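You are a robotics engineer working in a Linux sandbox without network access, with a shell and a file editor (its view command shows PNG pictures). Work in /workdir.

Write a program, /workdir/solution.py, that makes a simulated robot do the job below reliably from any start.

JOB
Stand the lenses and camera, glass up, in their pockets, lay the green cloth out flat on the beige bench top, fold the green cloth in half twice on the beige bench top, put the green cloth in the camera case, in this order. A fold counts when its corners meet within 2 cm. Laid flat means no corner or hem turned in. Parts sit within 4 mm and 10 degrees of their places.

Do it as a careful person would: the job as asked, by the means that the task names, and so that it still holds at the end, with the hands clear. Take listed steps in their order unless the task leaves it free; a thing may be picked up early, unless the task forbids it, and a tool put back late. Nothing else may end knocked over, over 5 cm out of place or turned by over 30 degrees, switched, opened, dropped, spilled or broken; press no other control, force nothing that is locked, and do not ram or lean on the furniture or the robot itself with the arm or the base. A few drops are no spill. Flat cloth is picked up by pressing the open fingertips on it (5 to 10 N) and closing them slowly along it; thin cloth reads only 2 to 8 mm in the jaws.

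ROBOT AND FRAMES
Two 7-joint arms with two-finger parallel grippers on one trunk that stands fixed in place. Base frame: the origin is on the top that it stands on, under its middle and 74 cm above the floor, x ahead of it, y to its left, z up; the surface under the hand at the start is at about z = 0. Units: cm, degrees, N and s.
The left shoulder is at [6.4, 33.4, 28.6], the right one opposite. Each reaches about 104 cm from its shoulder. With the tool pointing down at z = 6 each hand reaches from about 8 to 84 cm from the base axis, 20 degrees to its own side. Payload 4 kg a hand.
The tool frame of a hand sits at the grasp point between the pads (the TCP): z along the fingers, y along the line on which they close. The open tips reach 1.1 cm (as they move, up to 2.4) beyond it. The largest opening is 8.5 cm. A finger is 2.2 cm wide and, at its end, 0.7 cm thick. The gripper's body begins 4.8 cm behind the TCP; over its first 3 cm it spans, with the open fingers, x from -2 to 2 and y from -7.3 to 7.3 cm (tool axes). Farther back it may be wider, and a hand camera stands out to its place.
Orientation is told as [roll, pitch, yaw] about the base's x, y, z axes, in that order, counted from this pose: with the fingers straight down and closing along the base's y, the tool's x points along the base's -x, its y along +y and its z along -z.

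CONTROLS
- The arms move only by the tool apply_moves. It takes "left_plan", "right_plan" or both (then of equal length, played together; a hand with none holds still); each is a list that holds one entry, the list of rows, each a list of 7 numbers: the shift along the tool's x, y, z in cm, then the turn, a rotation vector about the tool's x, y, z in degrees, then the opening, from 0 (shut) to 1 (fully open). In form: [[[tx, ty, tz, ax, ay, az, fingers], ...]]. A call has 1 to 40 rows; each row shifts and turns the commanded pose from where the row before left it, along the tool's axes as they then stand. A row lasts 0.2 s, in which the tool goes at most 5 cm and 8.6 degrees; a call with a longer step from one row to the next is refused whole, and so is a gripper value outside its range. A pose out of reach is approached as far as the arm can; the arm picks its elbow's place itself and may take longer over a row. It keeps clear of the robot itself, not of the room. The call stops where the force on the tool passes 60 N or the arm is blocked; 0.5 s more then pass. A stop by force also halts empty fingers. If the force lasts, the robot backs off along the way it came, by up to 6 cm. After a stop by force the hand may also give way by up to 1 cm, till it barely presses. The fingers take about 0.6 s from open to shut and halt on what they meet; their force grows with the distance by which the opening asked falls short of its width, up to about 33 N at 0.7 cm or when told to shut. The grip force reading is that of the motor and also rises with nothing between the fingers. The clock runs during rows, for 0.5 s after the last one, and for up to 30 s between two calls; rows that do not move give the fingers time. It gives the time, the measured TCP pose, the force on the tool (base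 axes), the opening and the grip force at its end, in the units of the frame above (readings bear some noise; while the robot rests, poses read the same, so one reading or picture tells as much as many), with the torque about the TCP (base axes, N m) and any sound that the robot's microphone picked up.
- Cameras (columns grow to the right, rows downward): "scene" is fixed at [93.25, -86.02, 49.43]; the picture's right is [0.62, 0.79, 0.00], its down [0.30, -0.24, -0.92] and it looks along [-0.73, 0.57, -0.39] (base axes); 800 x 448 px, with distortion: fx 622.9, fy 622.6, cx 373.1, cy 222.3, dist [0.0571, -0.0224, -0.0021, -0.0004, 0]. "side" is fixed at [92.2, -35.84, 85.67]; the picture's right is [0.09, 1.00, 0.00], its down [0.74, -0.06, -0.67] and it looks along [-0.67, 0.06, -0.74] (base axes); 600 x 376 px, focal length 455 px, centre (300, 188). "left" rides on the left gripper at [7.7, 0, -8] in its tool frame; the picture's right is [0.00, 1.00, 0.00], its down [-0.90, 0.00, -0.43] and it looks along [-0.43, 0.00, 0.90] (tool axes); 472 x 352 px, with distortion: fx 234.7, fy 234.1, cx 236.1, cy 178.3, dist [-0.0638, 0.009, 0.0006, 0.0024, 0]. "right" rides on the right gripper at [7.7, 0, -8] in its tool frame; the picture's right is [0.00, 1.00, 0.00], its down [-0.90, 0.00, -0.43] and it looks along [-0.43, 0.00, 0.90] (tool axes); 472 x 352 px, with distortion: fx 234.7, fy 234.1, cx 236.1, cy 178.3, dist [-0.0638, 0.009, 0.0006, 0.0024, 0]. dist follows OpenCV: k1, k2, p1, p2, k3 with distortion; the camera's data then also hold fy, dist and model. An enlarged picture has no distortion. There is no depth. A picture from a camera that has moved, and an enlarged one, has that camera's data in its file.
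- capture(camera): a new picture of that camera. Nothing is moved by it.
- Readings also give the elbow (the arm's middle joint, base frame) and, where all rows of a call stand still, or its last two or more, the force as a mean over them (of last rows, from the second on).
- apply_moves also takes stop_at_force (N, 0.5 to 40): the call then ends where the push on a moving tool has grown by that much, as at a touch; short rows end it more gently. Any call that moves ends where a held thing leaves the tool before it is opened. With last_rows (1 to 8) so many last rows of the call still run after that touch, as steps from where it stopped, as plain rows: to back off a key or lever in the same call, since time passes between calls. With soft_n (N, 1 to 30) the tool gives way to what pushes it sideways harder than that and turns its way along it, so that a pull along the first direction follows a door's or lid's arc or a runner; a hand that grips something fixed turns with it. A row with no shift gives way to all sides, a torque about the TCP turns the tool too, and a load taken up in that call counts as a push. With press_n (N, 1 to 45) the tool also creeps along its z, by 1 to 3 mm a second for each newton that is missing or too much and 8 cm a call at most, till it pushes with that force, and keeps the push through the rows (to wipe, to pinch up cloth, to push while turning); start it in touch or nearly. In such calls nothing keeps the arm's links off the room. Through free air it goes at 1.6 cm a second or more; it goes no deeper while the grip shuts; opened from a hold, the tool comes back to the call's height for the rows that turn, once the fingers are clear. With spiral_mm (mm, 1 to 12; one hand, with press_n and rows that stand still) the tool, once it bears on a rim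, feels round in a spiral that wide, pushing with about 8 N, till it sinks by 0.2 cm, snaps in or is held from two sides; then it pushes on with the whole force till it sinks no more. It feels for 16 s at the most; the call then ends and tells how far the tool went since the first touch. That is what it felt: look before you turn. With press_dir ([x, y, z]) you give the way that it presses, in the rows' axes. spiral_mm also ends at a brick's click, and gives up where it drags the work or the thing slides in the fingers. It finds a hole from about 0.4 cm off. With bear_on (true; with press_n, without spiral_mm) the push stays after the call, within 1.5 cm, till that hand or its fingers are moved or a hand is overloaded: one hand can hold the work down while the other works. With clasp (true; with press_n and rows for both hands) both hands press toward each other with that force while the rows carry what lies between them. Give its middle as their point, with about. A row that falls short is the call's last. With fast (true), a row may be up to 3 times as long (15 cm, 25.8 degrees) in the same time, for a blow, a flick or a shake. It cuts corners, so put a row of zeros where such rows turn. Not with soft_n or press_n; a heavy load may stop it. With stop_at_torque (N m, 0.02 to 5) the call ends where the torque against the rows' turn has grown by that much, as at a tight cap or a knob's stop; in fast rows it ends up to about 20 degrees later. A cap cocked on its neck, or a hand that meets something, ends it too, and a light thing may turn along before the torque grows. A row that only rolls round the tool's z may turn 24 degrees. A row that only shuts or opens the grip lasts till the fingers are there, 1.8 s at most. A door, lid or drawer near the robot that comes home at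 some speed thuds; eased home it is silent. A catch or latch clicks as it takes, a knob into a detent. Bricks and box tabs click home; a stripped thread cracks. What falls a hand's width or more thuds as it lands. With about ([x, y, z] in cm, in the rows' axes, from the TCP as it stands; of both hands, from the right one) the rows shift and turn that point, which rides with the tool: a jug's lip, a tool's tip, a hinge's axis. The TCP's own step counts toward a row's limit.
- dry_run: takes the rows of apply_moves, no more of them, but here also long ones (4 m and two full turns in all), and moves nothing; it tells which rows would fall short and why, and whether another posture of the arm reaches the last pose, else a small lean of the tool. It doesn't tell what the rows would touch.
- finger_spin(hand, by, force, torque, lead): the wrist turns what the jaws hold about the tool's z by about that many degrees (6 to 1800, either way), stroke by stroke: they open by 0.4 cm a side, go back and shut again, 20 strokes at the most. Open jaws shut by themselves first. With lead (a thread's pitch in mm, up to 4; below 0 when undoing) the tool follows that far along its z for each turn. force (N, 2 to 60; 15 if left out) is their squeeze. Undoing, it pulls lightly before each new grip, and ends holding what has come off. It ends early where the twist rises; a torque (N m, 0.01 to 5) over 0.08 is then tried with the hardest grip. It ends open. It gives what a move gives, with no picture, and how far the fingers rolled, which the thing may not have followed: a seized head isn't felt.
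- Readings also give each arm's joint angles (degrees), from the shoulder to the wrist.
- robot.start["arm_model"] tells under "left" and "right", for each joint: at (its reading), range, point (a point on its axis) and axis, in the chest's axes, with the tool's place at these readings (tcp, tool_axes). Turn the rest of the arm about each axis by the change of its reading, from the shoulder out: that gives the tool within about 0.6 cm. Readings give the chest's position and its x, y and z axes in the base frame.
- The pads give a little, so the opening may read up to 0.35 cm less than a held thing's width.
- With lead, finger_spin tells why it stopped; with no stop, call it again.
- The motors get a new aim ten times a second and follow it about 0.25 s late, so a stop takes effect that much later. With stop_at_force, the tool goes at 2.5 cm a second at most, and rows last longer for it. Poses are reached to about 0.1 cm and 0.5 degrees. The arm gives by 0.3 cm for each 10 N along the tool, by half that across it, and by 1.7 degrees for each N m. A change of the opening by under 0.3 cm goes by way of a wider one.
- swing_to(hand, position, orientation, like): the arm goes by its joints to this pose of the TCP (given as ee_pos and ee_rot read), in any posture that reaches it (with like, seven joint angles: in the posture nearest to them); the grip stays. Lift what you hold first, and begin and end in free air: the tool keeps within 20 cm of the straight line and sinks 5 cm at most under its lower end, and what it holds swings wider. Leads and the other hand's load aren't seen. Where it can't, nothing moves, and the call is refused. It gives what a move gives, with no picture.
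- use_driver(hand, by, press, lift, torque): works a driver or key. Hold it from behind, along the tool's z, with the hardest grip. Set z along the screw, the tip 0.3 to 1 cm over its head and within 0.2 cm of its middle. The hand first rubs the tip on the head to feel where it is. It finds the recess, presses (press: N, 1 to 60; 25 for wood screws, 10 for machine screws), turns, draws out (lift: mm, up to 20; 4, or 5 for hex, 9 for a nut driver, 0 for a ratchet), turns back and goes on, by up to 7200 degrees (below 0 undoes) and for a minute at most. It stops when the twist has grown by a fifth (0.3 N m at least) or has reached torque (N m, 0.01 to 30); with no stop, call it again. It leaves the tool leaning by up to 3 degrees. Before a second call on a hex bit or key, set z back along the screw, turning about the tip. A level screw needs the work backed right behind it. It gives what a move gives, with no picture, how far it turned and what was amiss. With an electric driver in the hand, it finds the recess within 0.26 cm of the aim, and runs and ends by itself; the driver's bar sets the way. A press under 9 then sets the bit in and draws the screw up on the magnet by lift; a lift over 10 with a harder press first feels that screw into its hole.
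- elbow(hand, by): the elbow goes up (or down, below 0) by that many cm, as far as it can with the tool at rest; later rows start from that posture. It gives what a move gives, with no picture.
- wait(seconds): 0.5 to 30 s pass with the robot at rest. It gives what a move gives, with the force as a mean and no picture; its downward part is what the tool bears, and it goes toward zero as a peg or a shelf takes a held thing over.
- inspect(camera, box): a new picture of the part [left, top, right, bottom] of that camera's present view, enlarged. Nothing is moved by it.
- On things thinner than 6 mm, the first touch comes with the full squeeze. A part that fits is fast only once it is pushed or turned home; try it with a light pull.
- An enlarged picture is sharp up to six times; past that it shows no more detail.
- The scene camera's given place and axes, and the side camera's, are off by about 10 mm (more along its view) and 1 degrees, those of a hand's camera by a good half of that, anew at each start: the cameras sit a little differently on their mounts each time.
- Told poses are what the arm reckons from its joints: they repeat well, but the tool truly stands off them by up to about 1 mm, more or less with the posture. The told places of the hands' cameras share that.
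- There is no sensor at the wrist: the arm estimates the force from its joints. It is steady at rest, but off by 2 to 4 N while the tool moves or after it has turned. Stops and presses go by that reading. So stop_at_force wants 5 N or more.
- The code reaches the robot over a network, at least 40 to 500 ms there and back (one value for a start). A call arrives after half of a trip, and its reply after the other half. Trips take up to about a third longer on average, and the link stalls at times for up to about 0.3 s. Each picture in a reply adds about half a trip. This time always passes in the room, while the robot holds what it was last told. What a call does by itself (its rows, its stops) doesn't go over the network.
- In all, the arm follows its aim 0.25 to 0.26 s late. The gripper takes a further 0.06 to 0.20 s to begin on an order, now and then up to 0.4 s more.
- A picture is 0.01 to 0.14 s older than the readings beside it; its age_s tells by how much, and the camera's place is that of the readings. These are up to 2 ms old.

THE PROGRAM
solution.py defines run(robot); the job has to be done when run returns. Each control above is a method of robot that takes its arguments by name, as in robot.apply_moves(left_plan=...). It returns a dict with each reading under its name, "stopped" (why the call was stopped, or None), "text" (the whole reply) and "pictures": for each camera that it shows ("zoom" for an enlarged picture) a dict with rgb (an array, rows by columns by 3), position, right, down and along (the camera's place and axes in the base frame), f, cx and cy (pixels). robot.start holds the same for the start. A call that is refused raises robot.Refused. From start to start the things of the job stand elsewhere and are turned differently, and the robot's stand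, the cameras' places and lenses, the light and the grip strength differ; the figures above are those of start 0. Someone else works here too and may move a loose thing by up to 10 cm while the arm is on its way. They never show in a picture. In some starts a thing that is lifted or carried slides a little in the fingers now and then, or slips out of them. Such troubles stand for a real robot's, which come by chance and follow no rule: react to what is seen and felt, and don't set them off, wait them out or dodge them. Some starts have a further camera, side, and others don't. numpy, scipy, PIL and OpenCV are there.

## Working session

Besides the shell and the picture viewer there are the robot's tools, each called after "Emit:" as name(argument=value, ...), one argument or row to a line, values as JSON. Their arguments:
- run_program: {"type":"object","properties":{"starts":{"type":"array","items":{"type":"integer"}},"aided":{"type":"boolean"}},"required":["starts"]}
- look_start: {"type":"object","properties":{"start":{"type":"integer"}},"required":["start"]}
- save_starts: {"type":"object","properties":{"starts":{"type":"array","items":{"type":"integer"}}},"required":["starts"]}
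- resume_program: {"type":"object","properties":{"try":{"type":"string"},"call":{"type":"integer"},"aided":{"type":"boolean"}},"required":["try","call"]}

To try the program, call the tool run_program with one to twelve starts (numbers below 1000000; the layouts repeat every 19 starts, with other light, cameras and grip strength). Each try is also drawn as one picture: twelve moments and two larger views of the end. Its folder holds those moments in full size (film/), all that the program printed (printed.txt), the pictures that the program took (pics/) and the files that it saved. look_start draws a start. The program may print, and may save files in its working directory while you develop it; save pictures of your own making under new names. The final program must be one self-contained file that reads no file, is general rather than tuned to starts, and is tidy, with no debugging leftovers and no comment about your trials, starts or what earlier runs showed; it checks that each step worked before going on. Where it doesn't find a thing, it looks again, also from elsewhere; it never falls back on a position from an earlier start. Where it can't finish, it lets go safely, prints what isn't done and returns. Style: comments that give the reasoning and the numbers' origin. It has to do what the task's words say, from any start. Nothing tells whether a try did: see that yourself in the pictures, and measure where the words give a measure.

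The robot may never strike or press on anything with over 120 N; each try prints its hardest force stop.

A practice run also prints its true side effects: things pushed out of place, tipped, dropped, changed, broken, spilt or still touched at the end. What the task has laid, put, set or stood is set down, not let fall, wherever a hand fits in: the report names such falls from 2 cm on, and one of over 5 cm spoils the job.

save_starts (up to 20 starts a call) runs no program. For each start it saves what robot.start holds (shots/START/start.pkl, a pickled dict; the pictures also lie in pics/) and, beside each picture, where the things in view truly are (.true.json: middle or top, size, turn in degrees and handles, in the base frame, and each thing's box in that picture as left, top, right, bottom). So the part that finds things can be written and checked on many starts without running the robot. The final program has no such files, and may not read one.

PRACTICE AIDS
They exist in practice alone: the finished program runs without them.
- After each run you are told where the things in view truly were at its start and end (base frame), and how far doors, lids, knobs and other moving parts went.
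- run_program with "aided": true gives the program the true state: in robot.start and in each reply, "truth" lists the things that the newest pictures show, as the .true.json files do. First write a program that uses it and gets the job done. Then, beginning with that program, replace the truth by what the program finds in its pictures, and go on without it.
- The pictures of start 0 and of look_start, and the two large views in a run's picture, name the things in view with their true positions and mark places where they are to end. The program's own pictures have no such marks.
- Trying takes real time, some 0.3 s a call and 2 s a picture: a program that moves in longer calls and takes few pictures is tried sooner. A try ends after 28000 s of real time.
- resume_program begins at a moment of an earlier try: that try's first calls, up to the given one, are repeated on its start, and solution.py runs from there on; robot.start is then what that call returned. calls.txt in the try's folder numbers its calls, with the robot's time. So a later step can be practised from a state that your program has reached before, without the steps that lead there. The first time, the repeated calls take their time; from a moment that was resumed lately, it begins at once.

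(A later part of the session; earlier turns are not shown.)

View /workdir/dev/m.png

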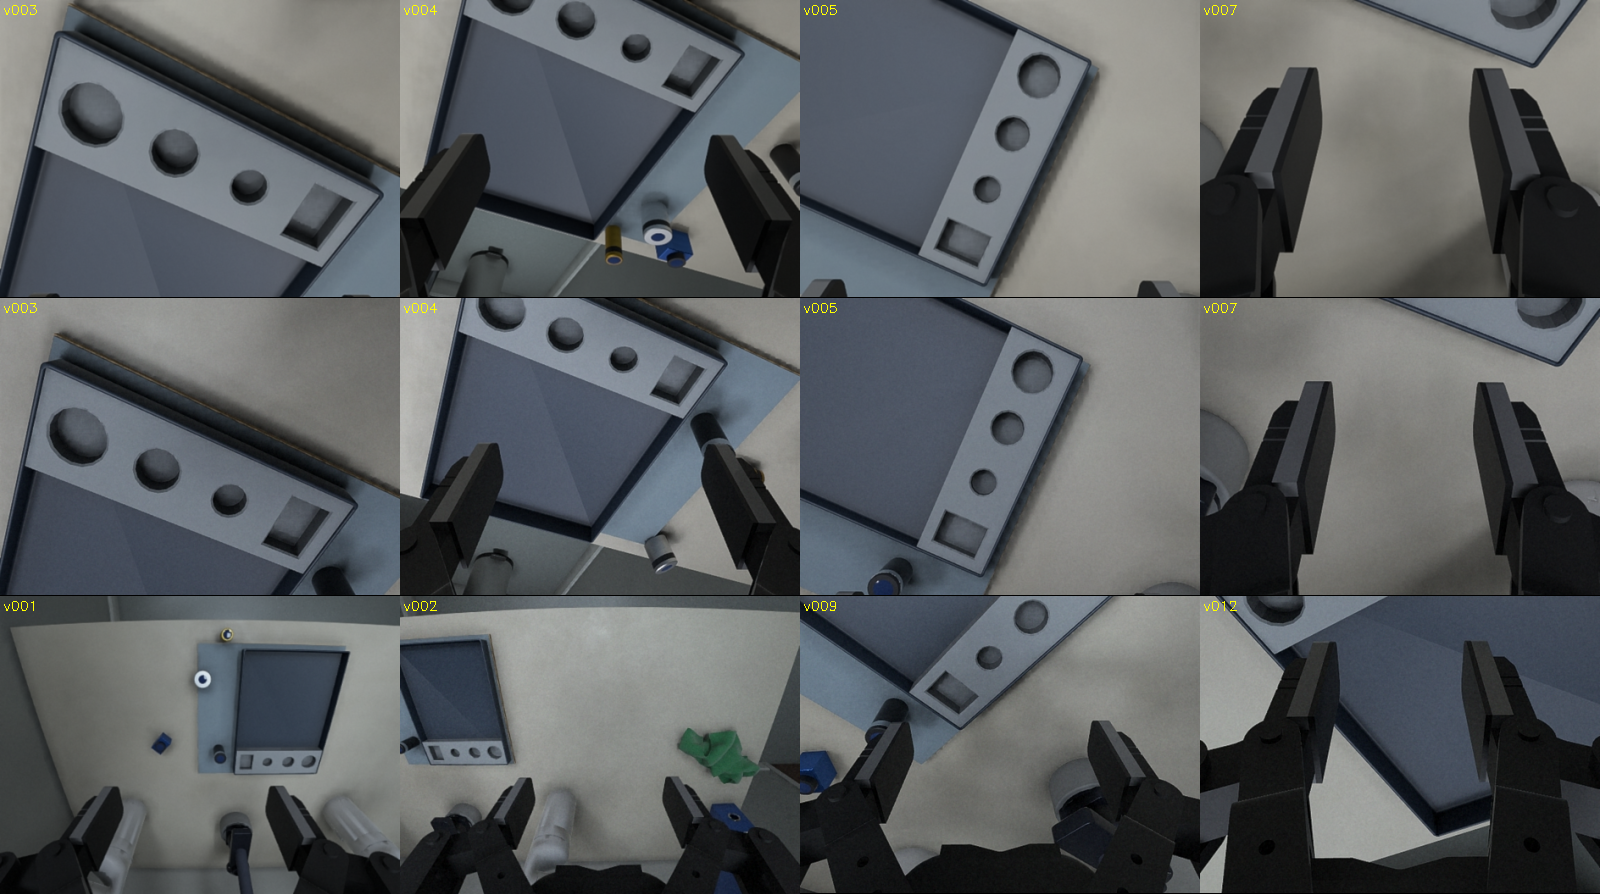

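```bash
cd /workdir && ls && wc -l src/*.py dev/*.py
```

```text
dev
pics
runs
shots
solution.py
src
start0
  353 src/a_rig.py
  186 src/b_case.py
  100 src/d_clothsee.py
   52 dev/base0.py
   24 dev/cam.py
   27 dev/dv.py
   38 dev/exp1.py
   27 dev/exp2.py
   92 dev/exp3.py
  159 dev/exp4.py
   40 dev/hook.py
   13 dev/mont.py
   15 dev/t1.py
    8 dev/t2.py
   18 dev/t3.py
   10 dev/t4.py
   16 dev/t5.py
   20 dev/t6.py
   18 dev/t7.py
   13 dev/t8.py
 1229 total
```

```bash
cd /workdir && cat src/a_rig.py
```

```text
import cv2
import numpy as np
from scipy import ndimage
from scipy.spatial.transform import Rotation

HANDS = ("left", "right")
SIDE = {"left": 1.0, "right": -1.0}
OTHER = {"left": "right", "right": "left"}
UP = np.array([0.0, 0.0, 1.0])
DOWN = np.diag([-1.0, 1.0, -1.0])  # the tool's axes at roll = pitch = yaw = 0


class Trouble(Exception):
    """A step did not work; whoever catches it looks again and retries."""


# ---------------------------------------------------------------- geometry

def unit(v):
    v = np.asarray(v, float)
    return v / np.maximum(np.linalg.norm(v, axis=-1, keepdims=True), 1e-9)


def length(v):
    return np.linalg.norm(v, axis=-1)


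def at_height(p, z):
    return np.array([p[0], p[1], z], float)


def heading(degrees):
    return np.array([np.cos(np.radians(degrees)), np.sin(np.radians(degrees)), 0.0])


def bearing(v):
    return float(np.degrees(np.arctan2(v[1], v[0])))


def wrap(degrees):
    return (degrees + 180.0) % 360.0 - 180.0


def turn(axis, degrees):
    return cv2.Rodrigues(unit(axis) * np.radians(degrees))[0]


def turn_between(a, b):
    """Rotation vector (degrees, in a's axes) that takes the axes a to the axes b."""
    return Rotation.from_matrix(a.T @ b).as_rotvec(degrees=True)


def tool_axes(yaw, lean=0.0, toward=0.0):
    """Fingers down at that yaw, then leant so that they point toward a bearing."""
    return turn(heading(toward - 90), lean) @ turn(UP, yaw) @ DOWN


def lean_and_yaw(axes):
    """Undoes tool_axes: the lean as a rotation vector, and the yaw, in degrees."""
    lean = unit(np.cross(-UP, axes[:, 2])) * np.degrees(np.arccos(np.clip(-axes[2, 2], -1, 1)))
    return lean, bearing(-(turn(lean, -length(lean)) @ axes)[:, 0])


# ---------------------------------------------------------------- the arms

# From arm_model: shoulder to elbow, elbow to wrist, wrist to TCP.
UPPER_ARM, FOREARM, WRIST = 42.1, 31.4, 30.95


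def shoulder(hand):
    return np.array([6.0, 33.0 * SIDE[hand], 28.6])


def posture(hand, p, axes):
    """Joint angles for a tool pose with the elbow straight up, or None if out of reach."""
    d = p - WRIST * axes[:, 2] - shoulder(hand)
    cos_elbow = (d @ d - UPPER_ARM ** 2 - FOREARM ** 2) / (2 * UPPER_ARM * FOREARM)
    if abs(cos_elbow) > 1:
        return None
    elbow = np.arccos(cos_elbow)
    swing = np.arctan2(d[1], d[0])
    lift = np.arctan2(np.hypot(d[0], d[1]), d[2]) - np.arctan2(
        FOREARM * np.sin(elbow), UPPER_ARM + FOREARM * cos_elbow)
    ca, sa, cb, sb = np.cos(swing), np.sin(swing), np.cos(lift + elbow), np.sin(lift + elbow)
    m = np.array([[ca * cb, sa * cb, -sb], [-sa, ca, 0], [ca * sb, sa * sb, cb]]) @ axes
    s = SIDE[hand]
    return np.degrees([-s * swing, lift, 0.0, elbow, s * np.arctan2(m[1, 2], m[0, 2]),
                       np.arccos(np.clip(m[2, 2], -1, 1)), s * np.arctan2(-m[2, 1], m[2, 0])])


def easy_yaw(hand, p):
    """The yaw that leaves the last joint in the middle of its range."""
    return bearing(np.asarray(p, float) - shoulder(hand)) + 180.0


def strain(hand, p, axes):
    """Under 1 the pose is comfortable. Beyond, a joint nears its end, and the arm answers
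    that by throwing its elbow out, as far as the walls behind and beside the bench."""
    q = posture(hand, p, axes)
    if q is None:
        return 9.0
    # Two arms' radii and the camera on the wrist want 19 cm from the other arm's column.
    gap = min(length((at - shoulder(OTHER[hand]))[:2]) for at in (p - WRIST * axes[:, 2],
                                                                  p - WRIST / 2 * axes[:, 2]))
    return max(abs(q[0]) / 95, (45 - q[1]) / 50, abs(q[3] - 80) / 58, abs(q[4]) / 110,
               abs(q[5] - 61) / 49, abs(q[6]) / 122, 1 + (19 - gap) / 20)


def between(hand, start, end, shares):
    """Poses on the straight way between two, turning the way round the last joint allows."""
    leans, yaws = [], []
    for p, axes in (start[:2], end[:2]):
        lean, yaw = lean_and_yaw(axes)
        middle = easy_yaw(hand, p - WRIST * axes[:, 2])
        leans.append(lean)
        yaws.append(middle + wrap(yaw - middle))
    poses = []
    for share in shares:
        lean = leans[0] + share * (leans[1] - leans[0])
        yaw = yaws[0] + share * (yaws[1] - yaws[0])
        poses.append((start[0] + share * (end[0] - start[0]),
                      turn(lean, length(lean)) @ turn(UP, yaw) @ DOWN))
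    return poses


def tip_reach(opening):
    """How far the tips stand beyond the TCP: they swing on 5.7 cm links, from 1.1 to 2.4 cm."""
    return np.sqrt(5.7 ** 2 - (opening / 2 - 0.55) ** 2) - 3.27


def easy_pose(hand, tip, yaw):
    """The pose with the shut fingertips at tip, leant as little as comfortable reach allows."""
    outward = bearing(tip - shoulder(hand))
    best = None
    for lean in np.arange(-45, 56, 2.5):
        axes = tool_axes(yaw, lean, outward)
        p = tip - tip_reach(0) * axes[:, 2]
        cost = max(strain(hand, p, axes), 0.92) + abs(lean) / 400
        if best is None or cost < best[0]:
            best = cost, p, axes
    return best[1:]


def hand_balls(p, axes, opening):
    """Middles and radii of balls that cover the hand behind its pads: links, knuckles, camera,
    the two boxes on the wrist, the body and the wrist joint."""
    balls = np.array([ball for s in (-1, 1) for ball in (
        (0, s * (opening / 2 + 1.3), tip_reach(opening) - 5.4, 1.9), (0, s * 5.2, -7.0, 2.1),
        (6.5, s * 3.0, -15.0, 2.3))] + [
        (8.2, 0, -9.3, 2.3), (-4.8, 0, -11.0, 2.2), (0, 0, -10.0, 4.0), (0, 0, -16.0, 4.3),
        (0, 0, -23.0, 4.5), (0, 0, -WRIST, 6.0)])
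    return p + balls[:, :3] @ axes.T, balls[:, 3]


# ---------------------------------------------------------------- pictures

CAMERA_PLACE = np.array([7.7, 0.0, -8.0])  # in the tool's axes


class View:
    """A hand camera's picture. mount is that camera's error (shift in cm, turn in degrees, both
    in its own axes); all its views share the array, so calibrating corrects the older ones too."""

    def __init__(self, picture, mount, tool, opening):
        self.tool, self.opening = tool, opening
        self.rgb = np.ascontiguousarray(picture["rgb"])
        self.mount = mount
        self.told_eye = np.array(picture["position"], float)
        self.told_axes = np.array([picture[k] for k in ("right", "down", "along")], float).T
        self.focal = np.array([picture["f"], picture.get("fy", picture["f"])], float)
        self.centre = np.array([picture["cx"], picture["cy"]]) - 0.5  # to count from a pixel's middle
        self.dist = np.array(picture.get("dist", np.zeros(5)), float)
        self.size = np.array(self.rgb.shape[1::-1])

    @property
    def eye(self):
        return self.told_eye + self.told_axes @ self.mount[:3]

    @property
    def axes(self):
        return self.told_axes @ turn(self.mount[3:], length(self.mount[3:]))

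    def pixels(self, points):
        local = (np.asarray(points, float) - self.eye) @ self.axes
        xy = local[..., :2] / np.maximum(local[..., 2:], 1e-3)
        if self.dist.any():
            k1, k2, p1, p2, _ = self.dist
            x, y = xy[..., 0], xy[..., 1]
            r = np.minimum(x * x + y * y, 2.5)  # the polynomial folds back outside the picture
            gain = 1 + k1 * r + k2 * r * r
            xy = np.stack([x * gain + 2 * p1 * x * y + p2 * (r + 2 * x * x),
                           y * gain + 2 * p2 * x * y + p1 * (r + 2 * y * y)], axis=-1)
        return xy * self.focal + self.centre

    def rays(self, pixels):
        xy = (np.asarray(pixels, float).reshape(-1, 1, 2) - self.centre) / self.focal
        xy = cv2.undistortPoints(xy, np.eye(3), self.dist).reshape(-1, 2)
        return unit(np.c_[xy, np.ones(len(xy))] @ self.axes.T)

    def on_plane(self, pixels, z):
        rays = self.rays(pixels)
        return self.eye + rays * ((z - self.eye[2]) / rays[:, 2:])

    def inside(self, pixels):
        return np.all((pixels >= 0) & (pixels <= self.size - 1), axis=-1)

    def cover(self, bodies):
        """A mask of the pixels that these convex bodies, each given by points, cover."""
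        mask = np.zeros(self.rgb.shape[:2], np.uint8)
        for points in bodies:
            hull = cv2.convexHull(np.clip(self.pixels(points), -2e4, 2e4).round().astype(np.int32))
            cv2.fillConvexPoly(mask, hull, 1)
        return mask

    def fingers(self):
        """A mask of the hand's own pads and links, with 0.1 cm to spare."""
        p, axes = self.tool
        gap, tip = self.opening / 2, tip_reach(self.opening)
        return self.cover(p + box_points(middle, half) @ axes.T for s in (-1, 1) for middle, half in (
            ((0, s * (gap + 0.4), tip - 1.9), (1.2, 0.5, 2.0)),
            ((0, s * (gap + 1.1), tip - 2.6), (0.9, 0.6, 2.2)),
            ((0, s * (gap + 1.6), tip - 6.2), (2.0, 1.8, 2.4))))


# ---------------------------------------------------------------- the robot

FULL_OPENING = 8.5
ROW_SECONDS = 0.2


class Rig:
    """Moves in the base frame and pictures, on top of the robot's own calls."""

    def __init__(self, robot):
        self.robot = robot
        self.state = dict(robot.start)
        self.opening = {hand: min(self.width(hand), FULL_OPENING) for hand in HANDS}
        self.mount = {hand: np.zeros(6) for hand in HANDS}
        self.first_view = {hand: View(robot.start["pictures"][hand], self.mount[hand],
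                                      self.pose(hand), self.width(hand)) for hand in HANDS}

    def call(self, name, **arguments):
        try:
            reply = getattr(self.robot, name)(**arguments)
        except self.robot.Refused as refusal:
            raise Trouble(f"{name} was refused: {refusal}") from None
        self.state.update(reply)
        return reply

    def pose(self, hand):
        told = Rotation.from_euler("xyz", self.state[hand + "_ee_rot"], degrees=True)
        return np.array(self.state[hand + "_ee_pos"], float), told.as_matrix() @ DOWN

    def width(self, hand):
        return float(self.state[hand + "_width"])

    def force(self, hand):
        return np.array(self.state[hand + "_force"], float)

    def move(self, paths, speed=20.0, rest=0, **options):
        """Takes each hand named in paths through its list of (position, axes) or (position, axes,
        opening in cm), the hands in step, at up to speed cm/s. Tells why it stopped, or None."""
        now = {hand: (*self.pose(hand), self.opening[hand]) for hand in paths}
        rows = {hand: [] for hand in paths}
        for goals in zip(*paths.values()):
            goals = {hand: (*goal, now[hand][2])[:3] for hand, goal in zip(paths, goals)}
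            count = 1
            for hand, goal in goals.items():
                way = between(hand, now[hand], goal, np.linspace(0, 1, 5))
                degrees = 4 * max(length(turn_between(a[1], b[1])) for a, b in zip(way, way[1:]))
                count = max(count, degrees / 8.0,  # a row may turn 8.6 degrees
                            length(goal[0] - now[hand][0]) / (speed * ROW_SECONDS),
                            abs(goal[2] - now[hand][2]) / (speed * ROW_SECONDS))
            count = int(np.ceil(count))
            shares = np.arange(1, count + 1) / count
            for hand, goal in goals.items():
                p, axes, opening = now[hand]
                for share, (next_p, next_axes) in zip(shares, between(hand, now[hand], goal, shares)):
                    fingers = np.clip((opening + share * (goal[2] - opening)) / FULL_OPENING, 0, 1)
                    row = [*(axes.T @ (next_p - p)), *turn_between(axes, next_axes), fingers]
                    rows[hand].append([float(value) for value in row])
                    p, axes = next_p, next_axes
                now[hand] = goal
        for hand in paths:
            rows[hand] += [[0.0] * 6 + rows[hand][-1][6:]] * rest
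            self.opening[hand] = now[hand][2]
        for first in range(0, len(rows[hand]), 40):
            plans = {hand + "_plan": [rows[hand][first:first + 40]] for hand in paths}
            stopped = self.call("apply_moves", **plans, **options)["stopped"]
            if stopped:
                return stopped
        return None

    def glide(self, paths, **options):
        """A move on which nothing should be met or lost."""
        stopped = self.move(paths, **options)
        if stopped:
            raise Trouble(stopped)

    def swing(self, hand, p, axes):
        angles = Rotation.from_matrix(axes @ DOWN).as_euler("xyz", degrees=True)
        self.call("swing_to", hand=hand, position=p.tolist(), orientation=angles.tolist(),
                  like=posture(hand, p, axes).tolist())

    def raise_elbow(self, hand):
        """Rows let the elbow drift sideways, toward the walls; this puts it back on top."""
        q = posture(hand, *self.pose(hand))
        if q is not None:
            top = shoulder(hand)[2] + UPPER_ARM * np.cos(np.radians(q[1]))
            sag = top - self.state[hand + "_elbow"][2]
            if sag > 1.0:
                self.call("elbow", hand=hand, by=float(sag + 1.0))

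    def look(self, hand, points=None):
        """A picture from that hand: the whole, or enlarged on these points."""
        p, axes = self.pose(hand)
        if points is None:
            picture = self.call("capture", camera=hand)["pictures"][hand]
        else:
            # The camera rides on the tool, so its first picture tells where a point of the
            # tool's frame shows.
            first = self.first_view[hand]
            pixels = first.pixels((np.asarray(points) - p) @ axes @ first.tool[1].T + first.tool[0])
            half = np.clip((np.ptp(pixels, axis=0) / first.size).max(), 1 / 6, 1) * first.size / 2
            middle = np.clip((pixels.min(axis=0) + pixels.max(axis=0)) / 2, half, first.size - half)
            box = [int(round(v)) for v in (*(middle - half), *(middle + half))]
            picture = self.call("inspect", camera=hand, box=box)["pictures"]["zoom"]
        return View(picture, self.mount[hand], (p, axes), self.width(hand))


def viewpoint(hand, target, distance, slant=0.0, toward=0.0, twist=0.0):
    """A comfortable tool pose whose camera sees target from that distance, as nearly as may be
    along a line slanted toward a bearing and with the last joint twisted that far."""
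    best = None
    wanted = tool_axes(0, slant, toward)[:, 2]
    outward = heading(bearing(target - shoulder(hand)))
    for give in np.linspace(-0.9, 0.9, 13):
        sight = unit(wanted + give * outward)
        for less in (1.0, 0.7, 0.4, 0.0):
            axes = tool_axes(easy_yaw(hand, target - (distance + 20) * sight) + less * twist,
                             np.degrees(np.arccos(-sight[2])), bearing(sight))
            # The part of the picture above the fingers has its middle 18 degrees off the tool's z.
            axes = axes @ turn([0, 1, 0], 18)
            p = target - distance * sight - axes @ CAMERA_PLACE
            cost = 20 * max(strain(hand, p, axes) - 0.95, 0) + abs(give) + 0.5 * (1 - less)
            if best is None or cost < best[0]:
                best = cost, p, axes
    return best[1:]


def box_points(middle, half):
    signs = np.array([[x, y, z] for x in (-1, 1) for y in (-1, 1) for z in (-1, 1)])
    return np.asarray(middle) + signs * half
```

```bash
cd /workdir && cat src/b_case.py src/d_clothsee.py
```

```text
# ---------------------------------------------------------------- measuring in pictures

def sample(image, pixels):
    """The image's values at these pixels, interpolated."""
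    flat = pixels.reshape(-1, pixels.shape[-2], 2).astype(np.float32)
    values = cv2.remap(image, flat, None, cv2.INTER_LINEAR, borderMode=cv2.BORDER_REPLICATE)
    return values.reshape(pixels.shape[:-1] + image.shape[2:])


def plane_grid(low, high, step, z):
    x, y = np.meshgrid(*(np.arange(low[k], high[k], step) for k in (0, 1)), indexing="ij")
    return np.dstack([x, y, np.full_like(x, z)])


def log_colours(view):
    """In logarithms an edge is as strong in dim light as in bright; 12 drowns the grain."""
    return np.log(cv2.GaussianBlur(view.rgb.astype(np.float32), (0, 0), 0.8) + 12)


def find_edges(view, image, points, tangents, reach, falling=False):
    """Looks up to reach cm to both sides of a model's edge points for the picture's edge. Gives
    its pixels, the normals and weights. With falling, only an edge counts that is dark on the
    right of the tangent as seen from the camera."""
    pixels = view.pixels(points)
    along = unit(view.pixels(points + 0.01 * tangents) - pixels)
    normals = np.c_[-along[:, 1], along[:, 0]]
    span = max(reach * view.focal[0] / length(points.mean(axis=0) - view.eye), 2.0)
    steps = np.arange(-np.ceil(span), np.ceil(span) + 0.25, 0.5)
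    profile = sample(image, pixels[:, None] + steps[:, None] * normals[:, None])
    change = profile[:, :-4] - profile[:, 4:]
    change = change if falling else length(change)
    steps = steps[2:-2]
    best = np.argmax((change * np.exp(-0.7 * (steps / span) ** 2))[:, 1:-1], axis=1) + 1
    before, peak, after = (change[np.arange(len(best)), best + k] for k in (-1, 0, 1))
    fine = np.clip(0.25 * (after - before) / np.maximum(2 * peak - before - after, 1e-6), -0.5, 0.5)
    weights = np.clip(peak / 0.15 - 0.15, 0, 1) * view.inside(pixels)
    return pixels + (steps[best] + fine)[:, None] * normals, normals, weights


def edge_errors(view, points, found):
    """How far (cm) the points show from the edges found for them."""
    pixels, normals, weights = found
    scale = length(points - view.eye) / view.focal[0]
    return ((view.pixels(points) - pixels) * normals).sum(axis=1) * weights * scale


def settle(errors, values, pull, scale, rounds=6):
    """Gauss-Newton on errors(values), distrusting errors well over scale; pull weighs each
    value's own distance from zero against them."""
    for _ in range(rounds):
        now = errors(values)
        slopes = np.array([errors(values + 0.01 * step) - now for step in np.eye(len(values))]) / 0.01
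        trust = 1 / (1 + (now / max(scale, 2 * np.median(np.abs(now)))) ** 2)
        values = values - np.linalg.solve((slopes * trust) @ slopes.T + np.diag(pull ** 2 + 1e-9),
                                          slopes @ (trust * now) + pull ** 2 * values)
    return values


def rectangle(low, high, step):
    """Points and tangents anticlockwise round a rectangle in the plane z = 0."""
    corners = np.array([[low[0], low[1], 0], [high[0], low[1], 0],
                        [high[0], high[1], 0], [low[0], high[1], 0]], float)
    points, tangents = [], []
    for a, b in zip(corners, np.roll(corners, -1, axis=0)):
        count = max(int(length(b - a) / step), 1)
        points.append(a + np.outer((np.arange(count) + 0.5) / count, b - a))
        tangents.append(np.tile(unit(b - a), (count, 1)))
    return np.vstack(points), np.vstack(tangents)


def within(points, low, high, margin=0.0):
    return np.all((points[..., :2] > np.subtract(low, margin))
                  & (points[..., :2] < np.add(high, margin)), axis=-1)


# ---------------------------------------------------------------- the case

class Case:
    """The case on its board. Its own axes start on the bench under its middle, with x from the
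    foam strip toward the open bay. The sizes were measured in enlarged pictures."""

    BOARD = (-16.5, -12.0), (16.5, 21.0)
    RIM = (-15.3, -11.4), (15.3, 11.4)
    FOAM = (-15.05, -11.15), (-8.2, 11.15)
    BAY = (-8.2, -11.15), (15.05, 11.15)
    BOARD_Z, BAY_Z, FOAM_Z, RIM_Z = 0.9, 1.3, 3.3, 3.5
    POCKET_X = -11.6
    POCKET_Y = {"silver lens": -8.4, "black lens": -2.8, "gold lens": 2.8, "blue camera": 8.4}

    def __init__(self, x, y, yaw):
        self.pose = np.array([x, y, yaw], float)
        self.origin = np.array([x, y, 0.0])
        self.axes = turn(UP, yaw)

    def to_base(self, points):
        return self.origin + np.asarray(points, float) @ self.axes.T

    def to_own(self, points):
        return (np.asarray(points, float) - self.origin) @ self.axes

    def pocket(self, name):
        return self.to_base([self.POCKET_X, self.POCKET_Y[name], self.FOAM_Z])

    def strip(self):
        return self.to_base(box_points([self.POCKET_X, 0, self.FOAM_Z], [5.0, 12.5, 0]))

    def height(self, points, margin=0.0):
        """The height of what stands under these points, with everything margin cm wider."""
        own = self.to_own(points)
        return np.select([within(own, *self.BAY, -margin), within(own, *self.FOAM, -margin),
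                          within(own, *self.RIM, margin), within(own, *self.BOARD, margin)],
                         [self.BAY_Z, self.FOAM_Z, self.RIM_Z, self.BOARD_Z], 0.0)

    def darkness(self, points):
        """A sketch from above: about how much darker than the bench, in log red."""
        own = self.to_own(points)
        holes = [length(own[..., :2] - (self.POCKET_X, y)) < 1.6 for y in self.POCKET_Y.values()]
        return np.select([np.any(holes, axis=0), within(own, *self.FOAM), within(own, *self.BAY),
                          within(own, *self.RIM, 0.2), within(own, *self.BOARD)],
                         [0.8, 0.25, 1.0, 1.5, 0.5], 0.0).astype(np.float32)

    def foam_outline(self, view):
        """The foam's outline in the case's axes; from outside, the rim hides the foam's own edge."""
        points, tangents = rectangle(*self.FOAM, 0.35)
        outward = np.cross(tangents, UP)
        behind_rim = (((self.to_own(view.eye) - points) * outward).sum(axis=1) > 0) & (outward[:, 0] < 0.5)
        points[:, 2] = np.where(behind_rim, self.RIM_Z, self.FOAM_Z)
        return points, tangents


def match_case(view, low, high, yaws, step, spot, half):
    """Slides the sketch of the case, a square round one spot of it, over the picture as it would
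    look from straight above. Gives the best correlation and that case."""
    grid = plane_grid(np.subtract(low, half), np.add(high, half), step, Case.FOAM_Z)
    seen = -sample(log_colours(view)[..., 0], view.pixels(grid))
    patch = plane_grid((-half, -half), (half, half), step, 0)
    best = -1.0, None
    for yaw in yaws:
        case = Case(*(-turn(UP, yaw) @ spot)[:2], yaw)
        mask = within(case.to_own(patch), *Case.RIM, 2.0).astype(np.float32)
        scores = np.nan_to_num(cv2.matchTemplate(seen, case.darkness(patch), cv2.TM_CCOEFF_NORMED,
                                                 mask=mask), posinf=0, neginf=0)
        scores[scores > 1] = 0  # a blank part of the picture divides by nothing
        where = np.unravel_index(scores.argmax(), scores.shape)
        if scores[where] > best[0]:
            best = scores[where], Case(*(grid[where] + half + case.origin)[:2], yaw)
    return best


def find_case(view):
    """The case to about 2 cm, or None."""
    score, case = match_case(view, (15, view.eye[1] - 45), (55, view.eye[1] + 45),
                             np.arange(0, 360, 5), 0.5, np.zeros(3), 20)
    return case if score > 0.55 else None


def fit_case(case, views, mounts=()):
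    """Fits the case to the foam's outline in these views, and with it the cameras' mounts if
    given: an error of a mount turns with the hand, while the case stays. Also gives the median
    error left, in cm."""
    spot = np.array([Case.POCKET_X, 0, 0])
    near = case.to_base(spot)[:2]
    guesses = [match_case(view, near - 3.5, near + 3.5, case.pose[2] + np.arange(-4, 5), 0.2, spot, 13)[1]
               if mounts else case for view in views]
    images = [log_colours(view)[..., 0] for view in views]
    outlines = [case.foam_outline(view) for view in views]

    def errors(values):
        for k, mount in enumerate(mounts):
            mount[:] = values[3 + 6 * k:9 + 6 * k]
        trial = Case(*values[:3])
        return np.concatenate([edge_errors(view, trial.to_base(points), edges)
                               for view, (points, _), edges in zip(views, outlines, found)])

    values = np.concatenate([case.pose, *mounts])
    # A mount is off by about 0.5 cm or degrees; a view's 170 points share an error of 0.02 cm.
    pull = np.r_[np.zeros(3), np.full(6 * len(mounts), 0.15)]
    for reach in (0.7, 0.3):
        found = [find_edges(view, image, guess.to_base(points), tangents @ guess.axes.T, reach, True)
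                 for view, image, guess, (points, tangents) in zip(views, images, guesses, outlines)]
        values = settle(errors, values, pull, 0.08)
        left = errors(values)
        guesses = [Case(*values[:3])] * len(views)
    return guesses[0], float(np.median(np.where(left == 0, 1.0, np.abs(left))))


# ---------------------------------------------------------------- seeing the cloth

def greenness(view):
    """About 0 on bench, case and robot, 0.2 to 0.4 on the cloth; shadows don't change it."""
    rgb = cv2.GaussianBlur(view.rgb.astype(np.float32), (0, 0), 0.7) + 6
    total = rgb.sum(axis=2)
    pale = (np.ptp(rgb, axis=2) < 0.09 * total) & (total > np.percentile(total, 60))
    if pale.sum() > 500:  # the bench tells the colour cast
        rgb /= np.median(rgb[pale], axis=0)
    red, green, blue = np.moveaxis(rgb, 2, 0)
    return np.minimum((green - red) / (green + red), 3 * (green - blue) / (green + blue) + 0.08)


OUTLINE_STEP = 0.2


def cloth_rim(view):
    """The pixels round the largest green patch, or None."""
    green = cv2.resize(greenness(view), None, fx=2, fy=2)
    mask = cv2.morphologyEx((green > 0.075).astype(np.uint8), cv2.MORPH_OPEN, np.ones((3, 3)))
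    mask = cv2.morphologyEx(mask, cv2.MORPH_CLOSE, np.ones((5, 5)))  # the sheen on a crease is grey
    count, labels = cv2.connectedComponents(mask)
    sure = np.bincount(labels[green > 0.18], minlength=count)
    sure[0] = 0
    if sure.max() < 600:
        return None
    rims, _ = cv2.findContours((labels == sure.argmax()).astype(np.uint8), cv2.RETR_EXTERNAL,
                               cv2.CHAIN_APPROX_NONE)
    return max(rims, key=len)[:, 0] / 2 - 0.25


class Outline:
    """The outline of the lying cloth, anticlockwise, in the base frame."""

    def __init__(self, view, rim, z=0.15):
        self.view = view
        self.cut_off = bool(rim.min() < 1 or np.any(rim > view.size - 2))
        points = ndimage.gaussian_filter1d(view.on_plane(rim, z), 1.2, axis=0, mode="wrap")
        moments = cv2.moments(points[:, :2].astype(np.float32))
        self.area = moments["m00"]
        self.middle = np.array([moments["m10"] / self.area, moments["m01"] / self.area, 0])
        if cv2.contourArea(points[:, :2].astype(np.float32), oriented=True) < 0:
            points = points[::-1]
        run = np.r_[0, np.cumsum(length(np.diff(points, axis=0)))]
        even = np.arange(0, run[-1], OUTLINE_STEP)
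        self.points = np.c_[np.interp(even, run, points[:, 0]), np.interp(even, run, points[:, 1]),
                            np.zeros(len(even))]

    def angles(self, arm):
        """The inner angle at each point between the chords of that length, and its bisector."""
        steps = int(arm / OUTLINE_STEP)
        ahead, back = (np.roll(self.points, k, axis=0) - self.points for k in (-steps, steps))
        first = np.degrees(np.arctan2(ahead[:, 1], ahead[:, 0]))
        angle = (np.degrees(np.arctan2(back[:, 1], back[:, 0])) - first) % 360
        return angle, first + angle / 2

    def tips(self, bluntest=140):
        """The points that stick out, as (place, inward bearing, angle)."""
        wide, inward = self.angles(4.0)
        angle = (wide + self.angles(1.2)[0]) / 2
        least = ndimage.minimum_filter1d(angle, int(4.0 / OUTLINE_STEP), mode="wrap")
        return [(self.points[k], inward[k], angle[k])
                for k in np.flatnonzero((angle == least) & (angle < bluntest))]

    def corners(self):
        """The four corners of a cloth that lies about square to the bench: near left, near right,
        far right, far left. Each is where its two hems would meet; also gives how far the cloth
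        stays from that point, which is more than a few mm if the corner is turned in."""
        (_, _), _, slant = cv2.minAreaRect(self.points[:, :2].astype(np.float32))
        slant = (slant + 45) % 90 - 45
        stretch = np.arange(2.5 / OUTLINE_STEP, 9.0 / OUTLINE_STEP).astype(int)
        corners = []
        for diagonal in (135, 225, 315, 45):
            tip = np.argmax(self.points @ heading(slant + diagonal))
            normals, offsets = [], []
            for way in (-1, 1):
                hem = self.points[(tip + way * stretch) % len(self.points), :2]
                normals.append(np.linalg.svd(hem - hem.mean(axis=0))[2][1])
                offsets.append(normals[-1] @ hem.mean(axis=0))
            corners.append(at_height(np.linalg.lstsq(normals, offsets, rcond=None)[0], 0))
        corners = np.array(corners)
        return corners, length(corners[:, None] - self.points).min(axis=1)

    def waviness(self, corners):
        """How far the outline strays from the straight lines between these corners."""
        polygon = corners[:, :2].astype(np.float32)
        return max(abs(cv2.pointPolygonTest(polygon, (x, y), True)) for x, y, _ in self.points[::3])


def front_edge(view, y):
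    """The x at which the pale bench ends and the darker floor shows, or None."""
    grid = plane_grid((45, y - 25), (75, y + 25), 0.2, 0)
    pixels = view.pixels(grid)
    blue = sample(log_colours(view)[..., 2], pixels)
    usable = view.inside(pixels) & (sample(ndimage.maximum_filter(greenness(view), 5), pixels) < 0.075)
    usable = usable[:-6] & usable[6:]
    drop = ((blue[:-6] - blue[6:]) * usable).sum(axis=1) / np.maximum(usable.sum(axis=1), 120)
    return grid[drop.argmax() + 3, 0, 0] if drop.max() > 0.2 else None
```

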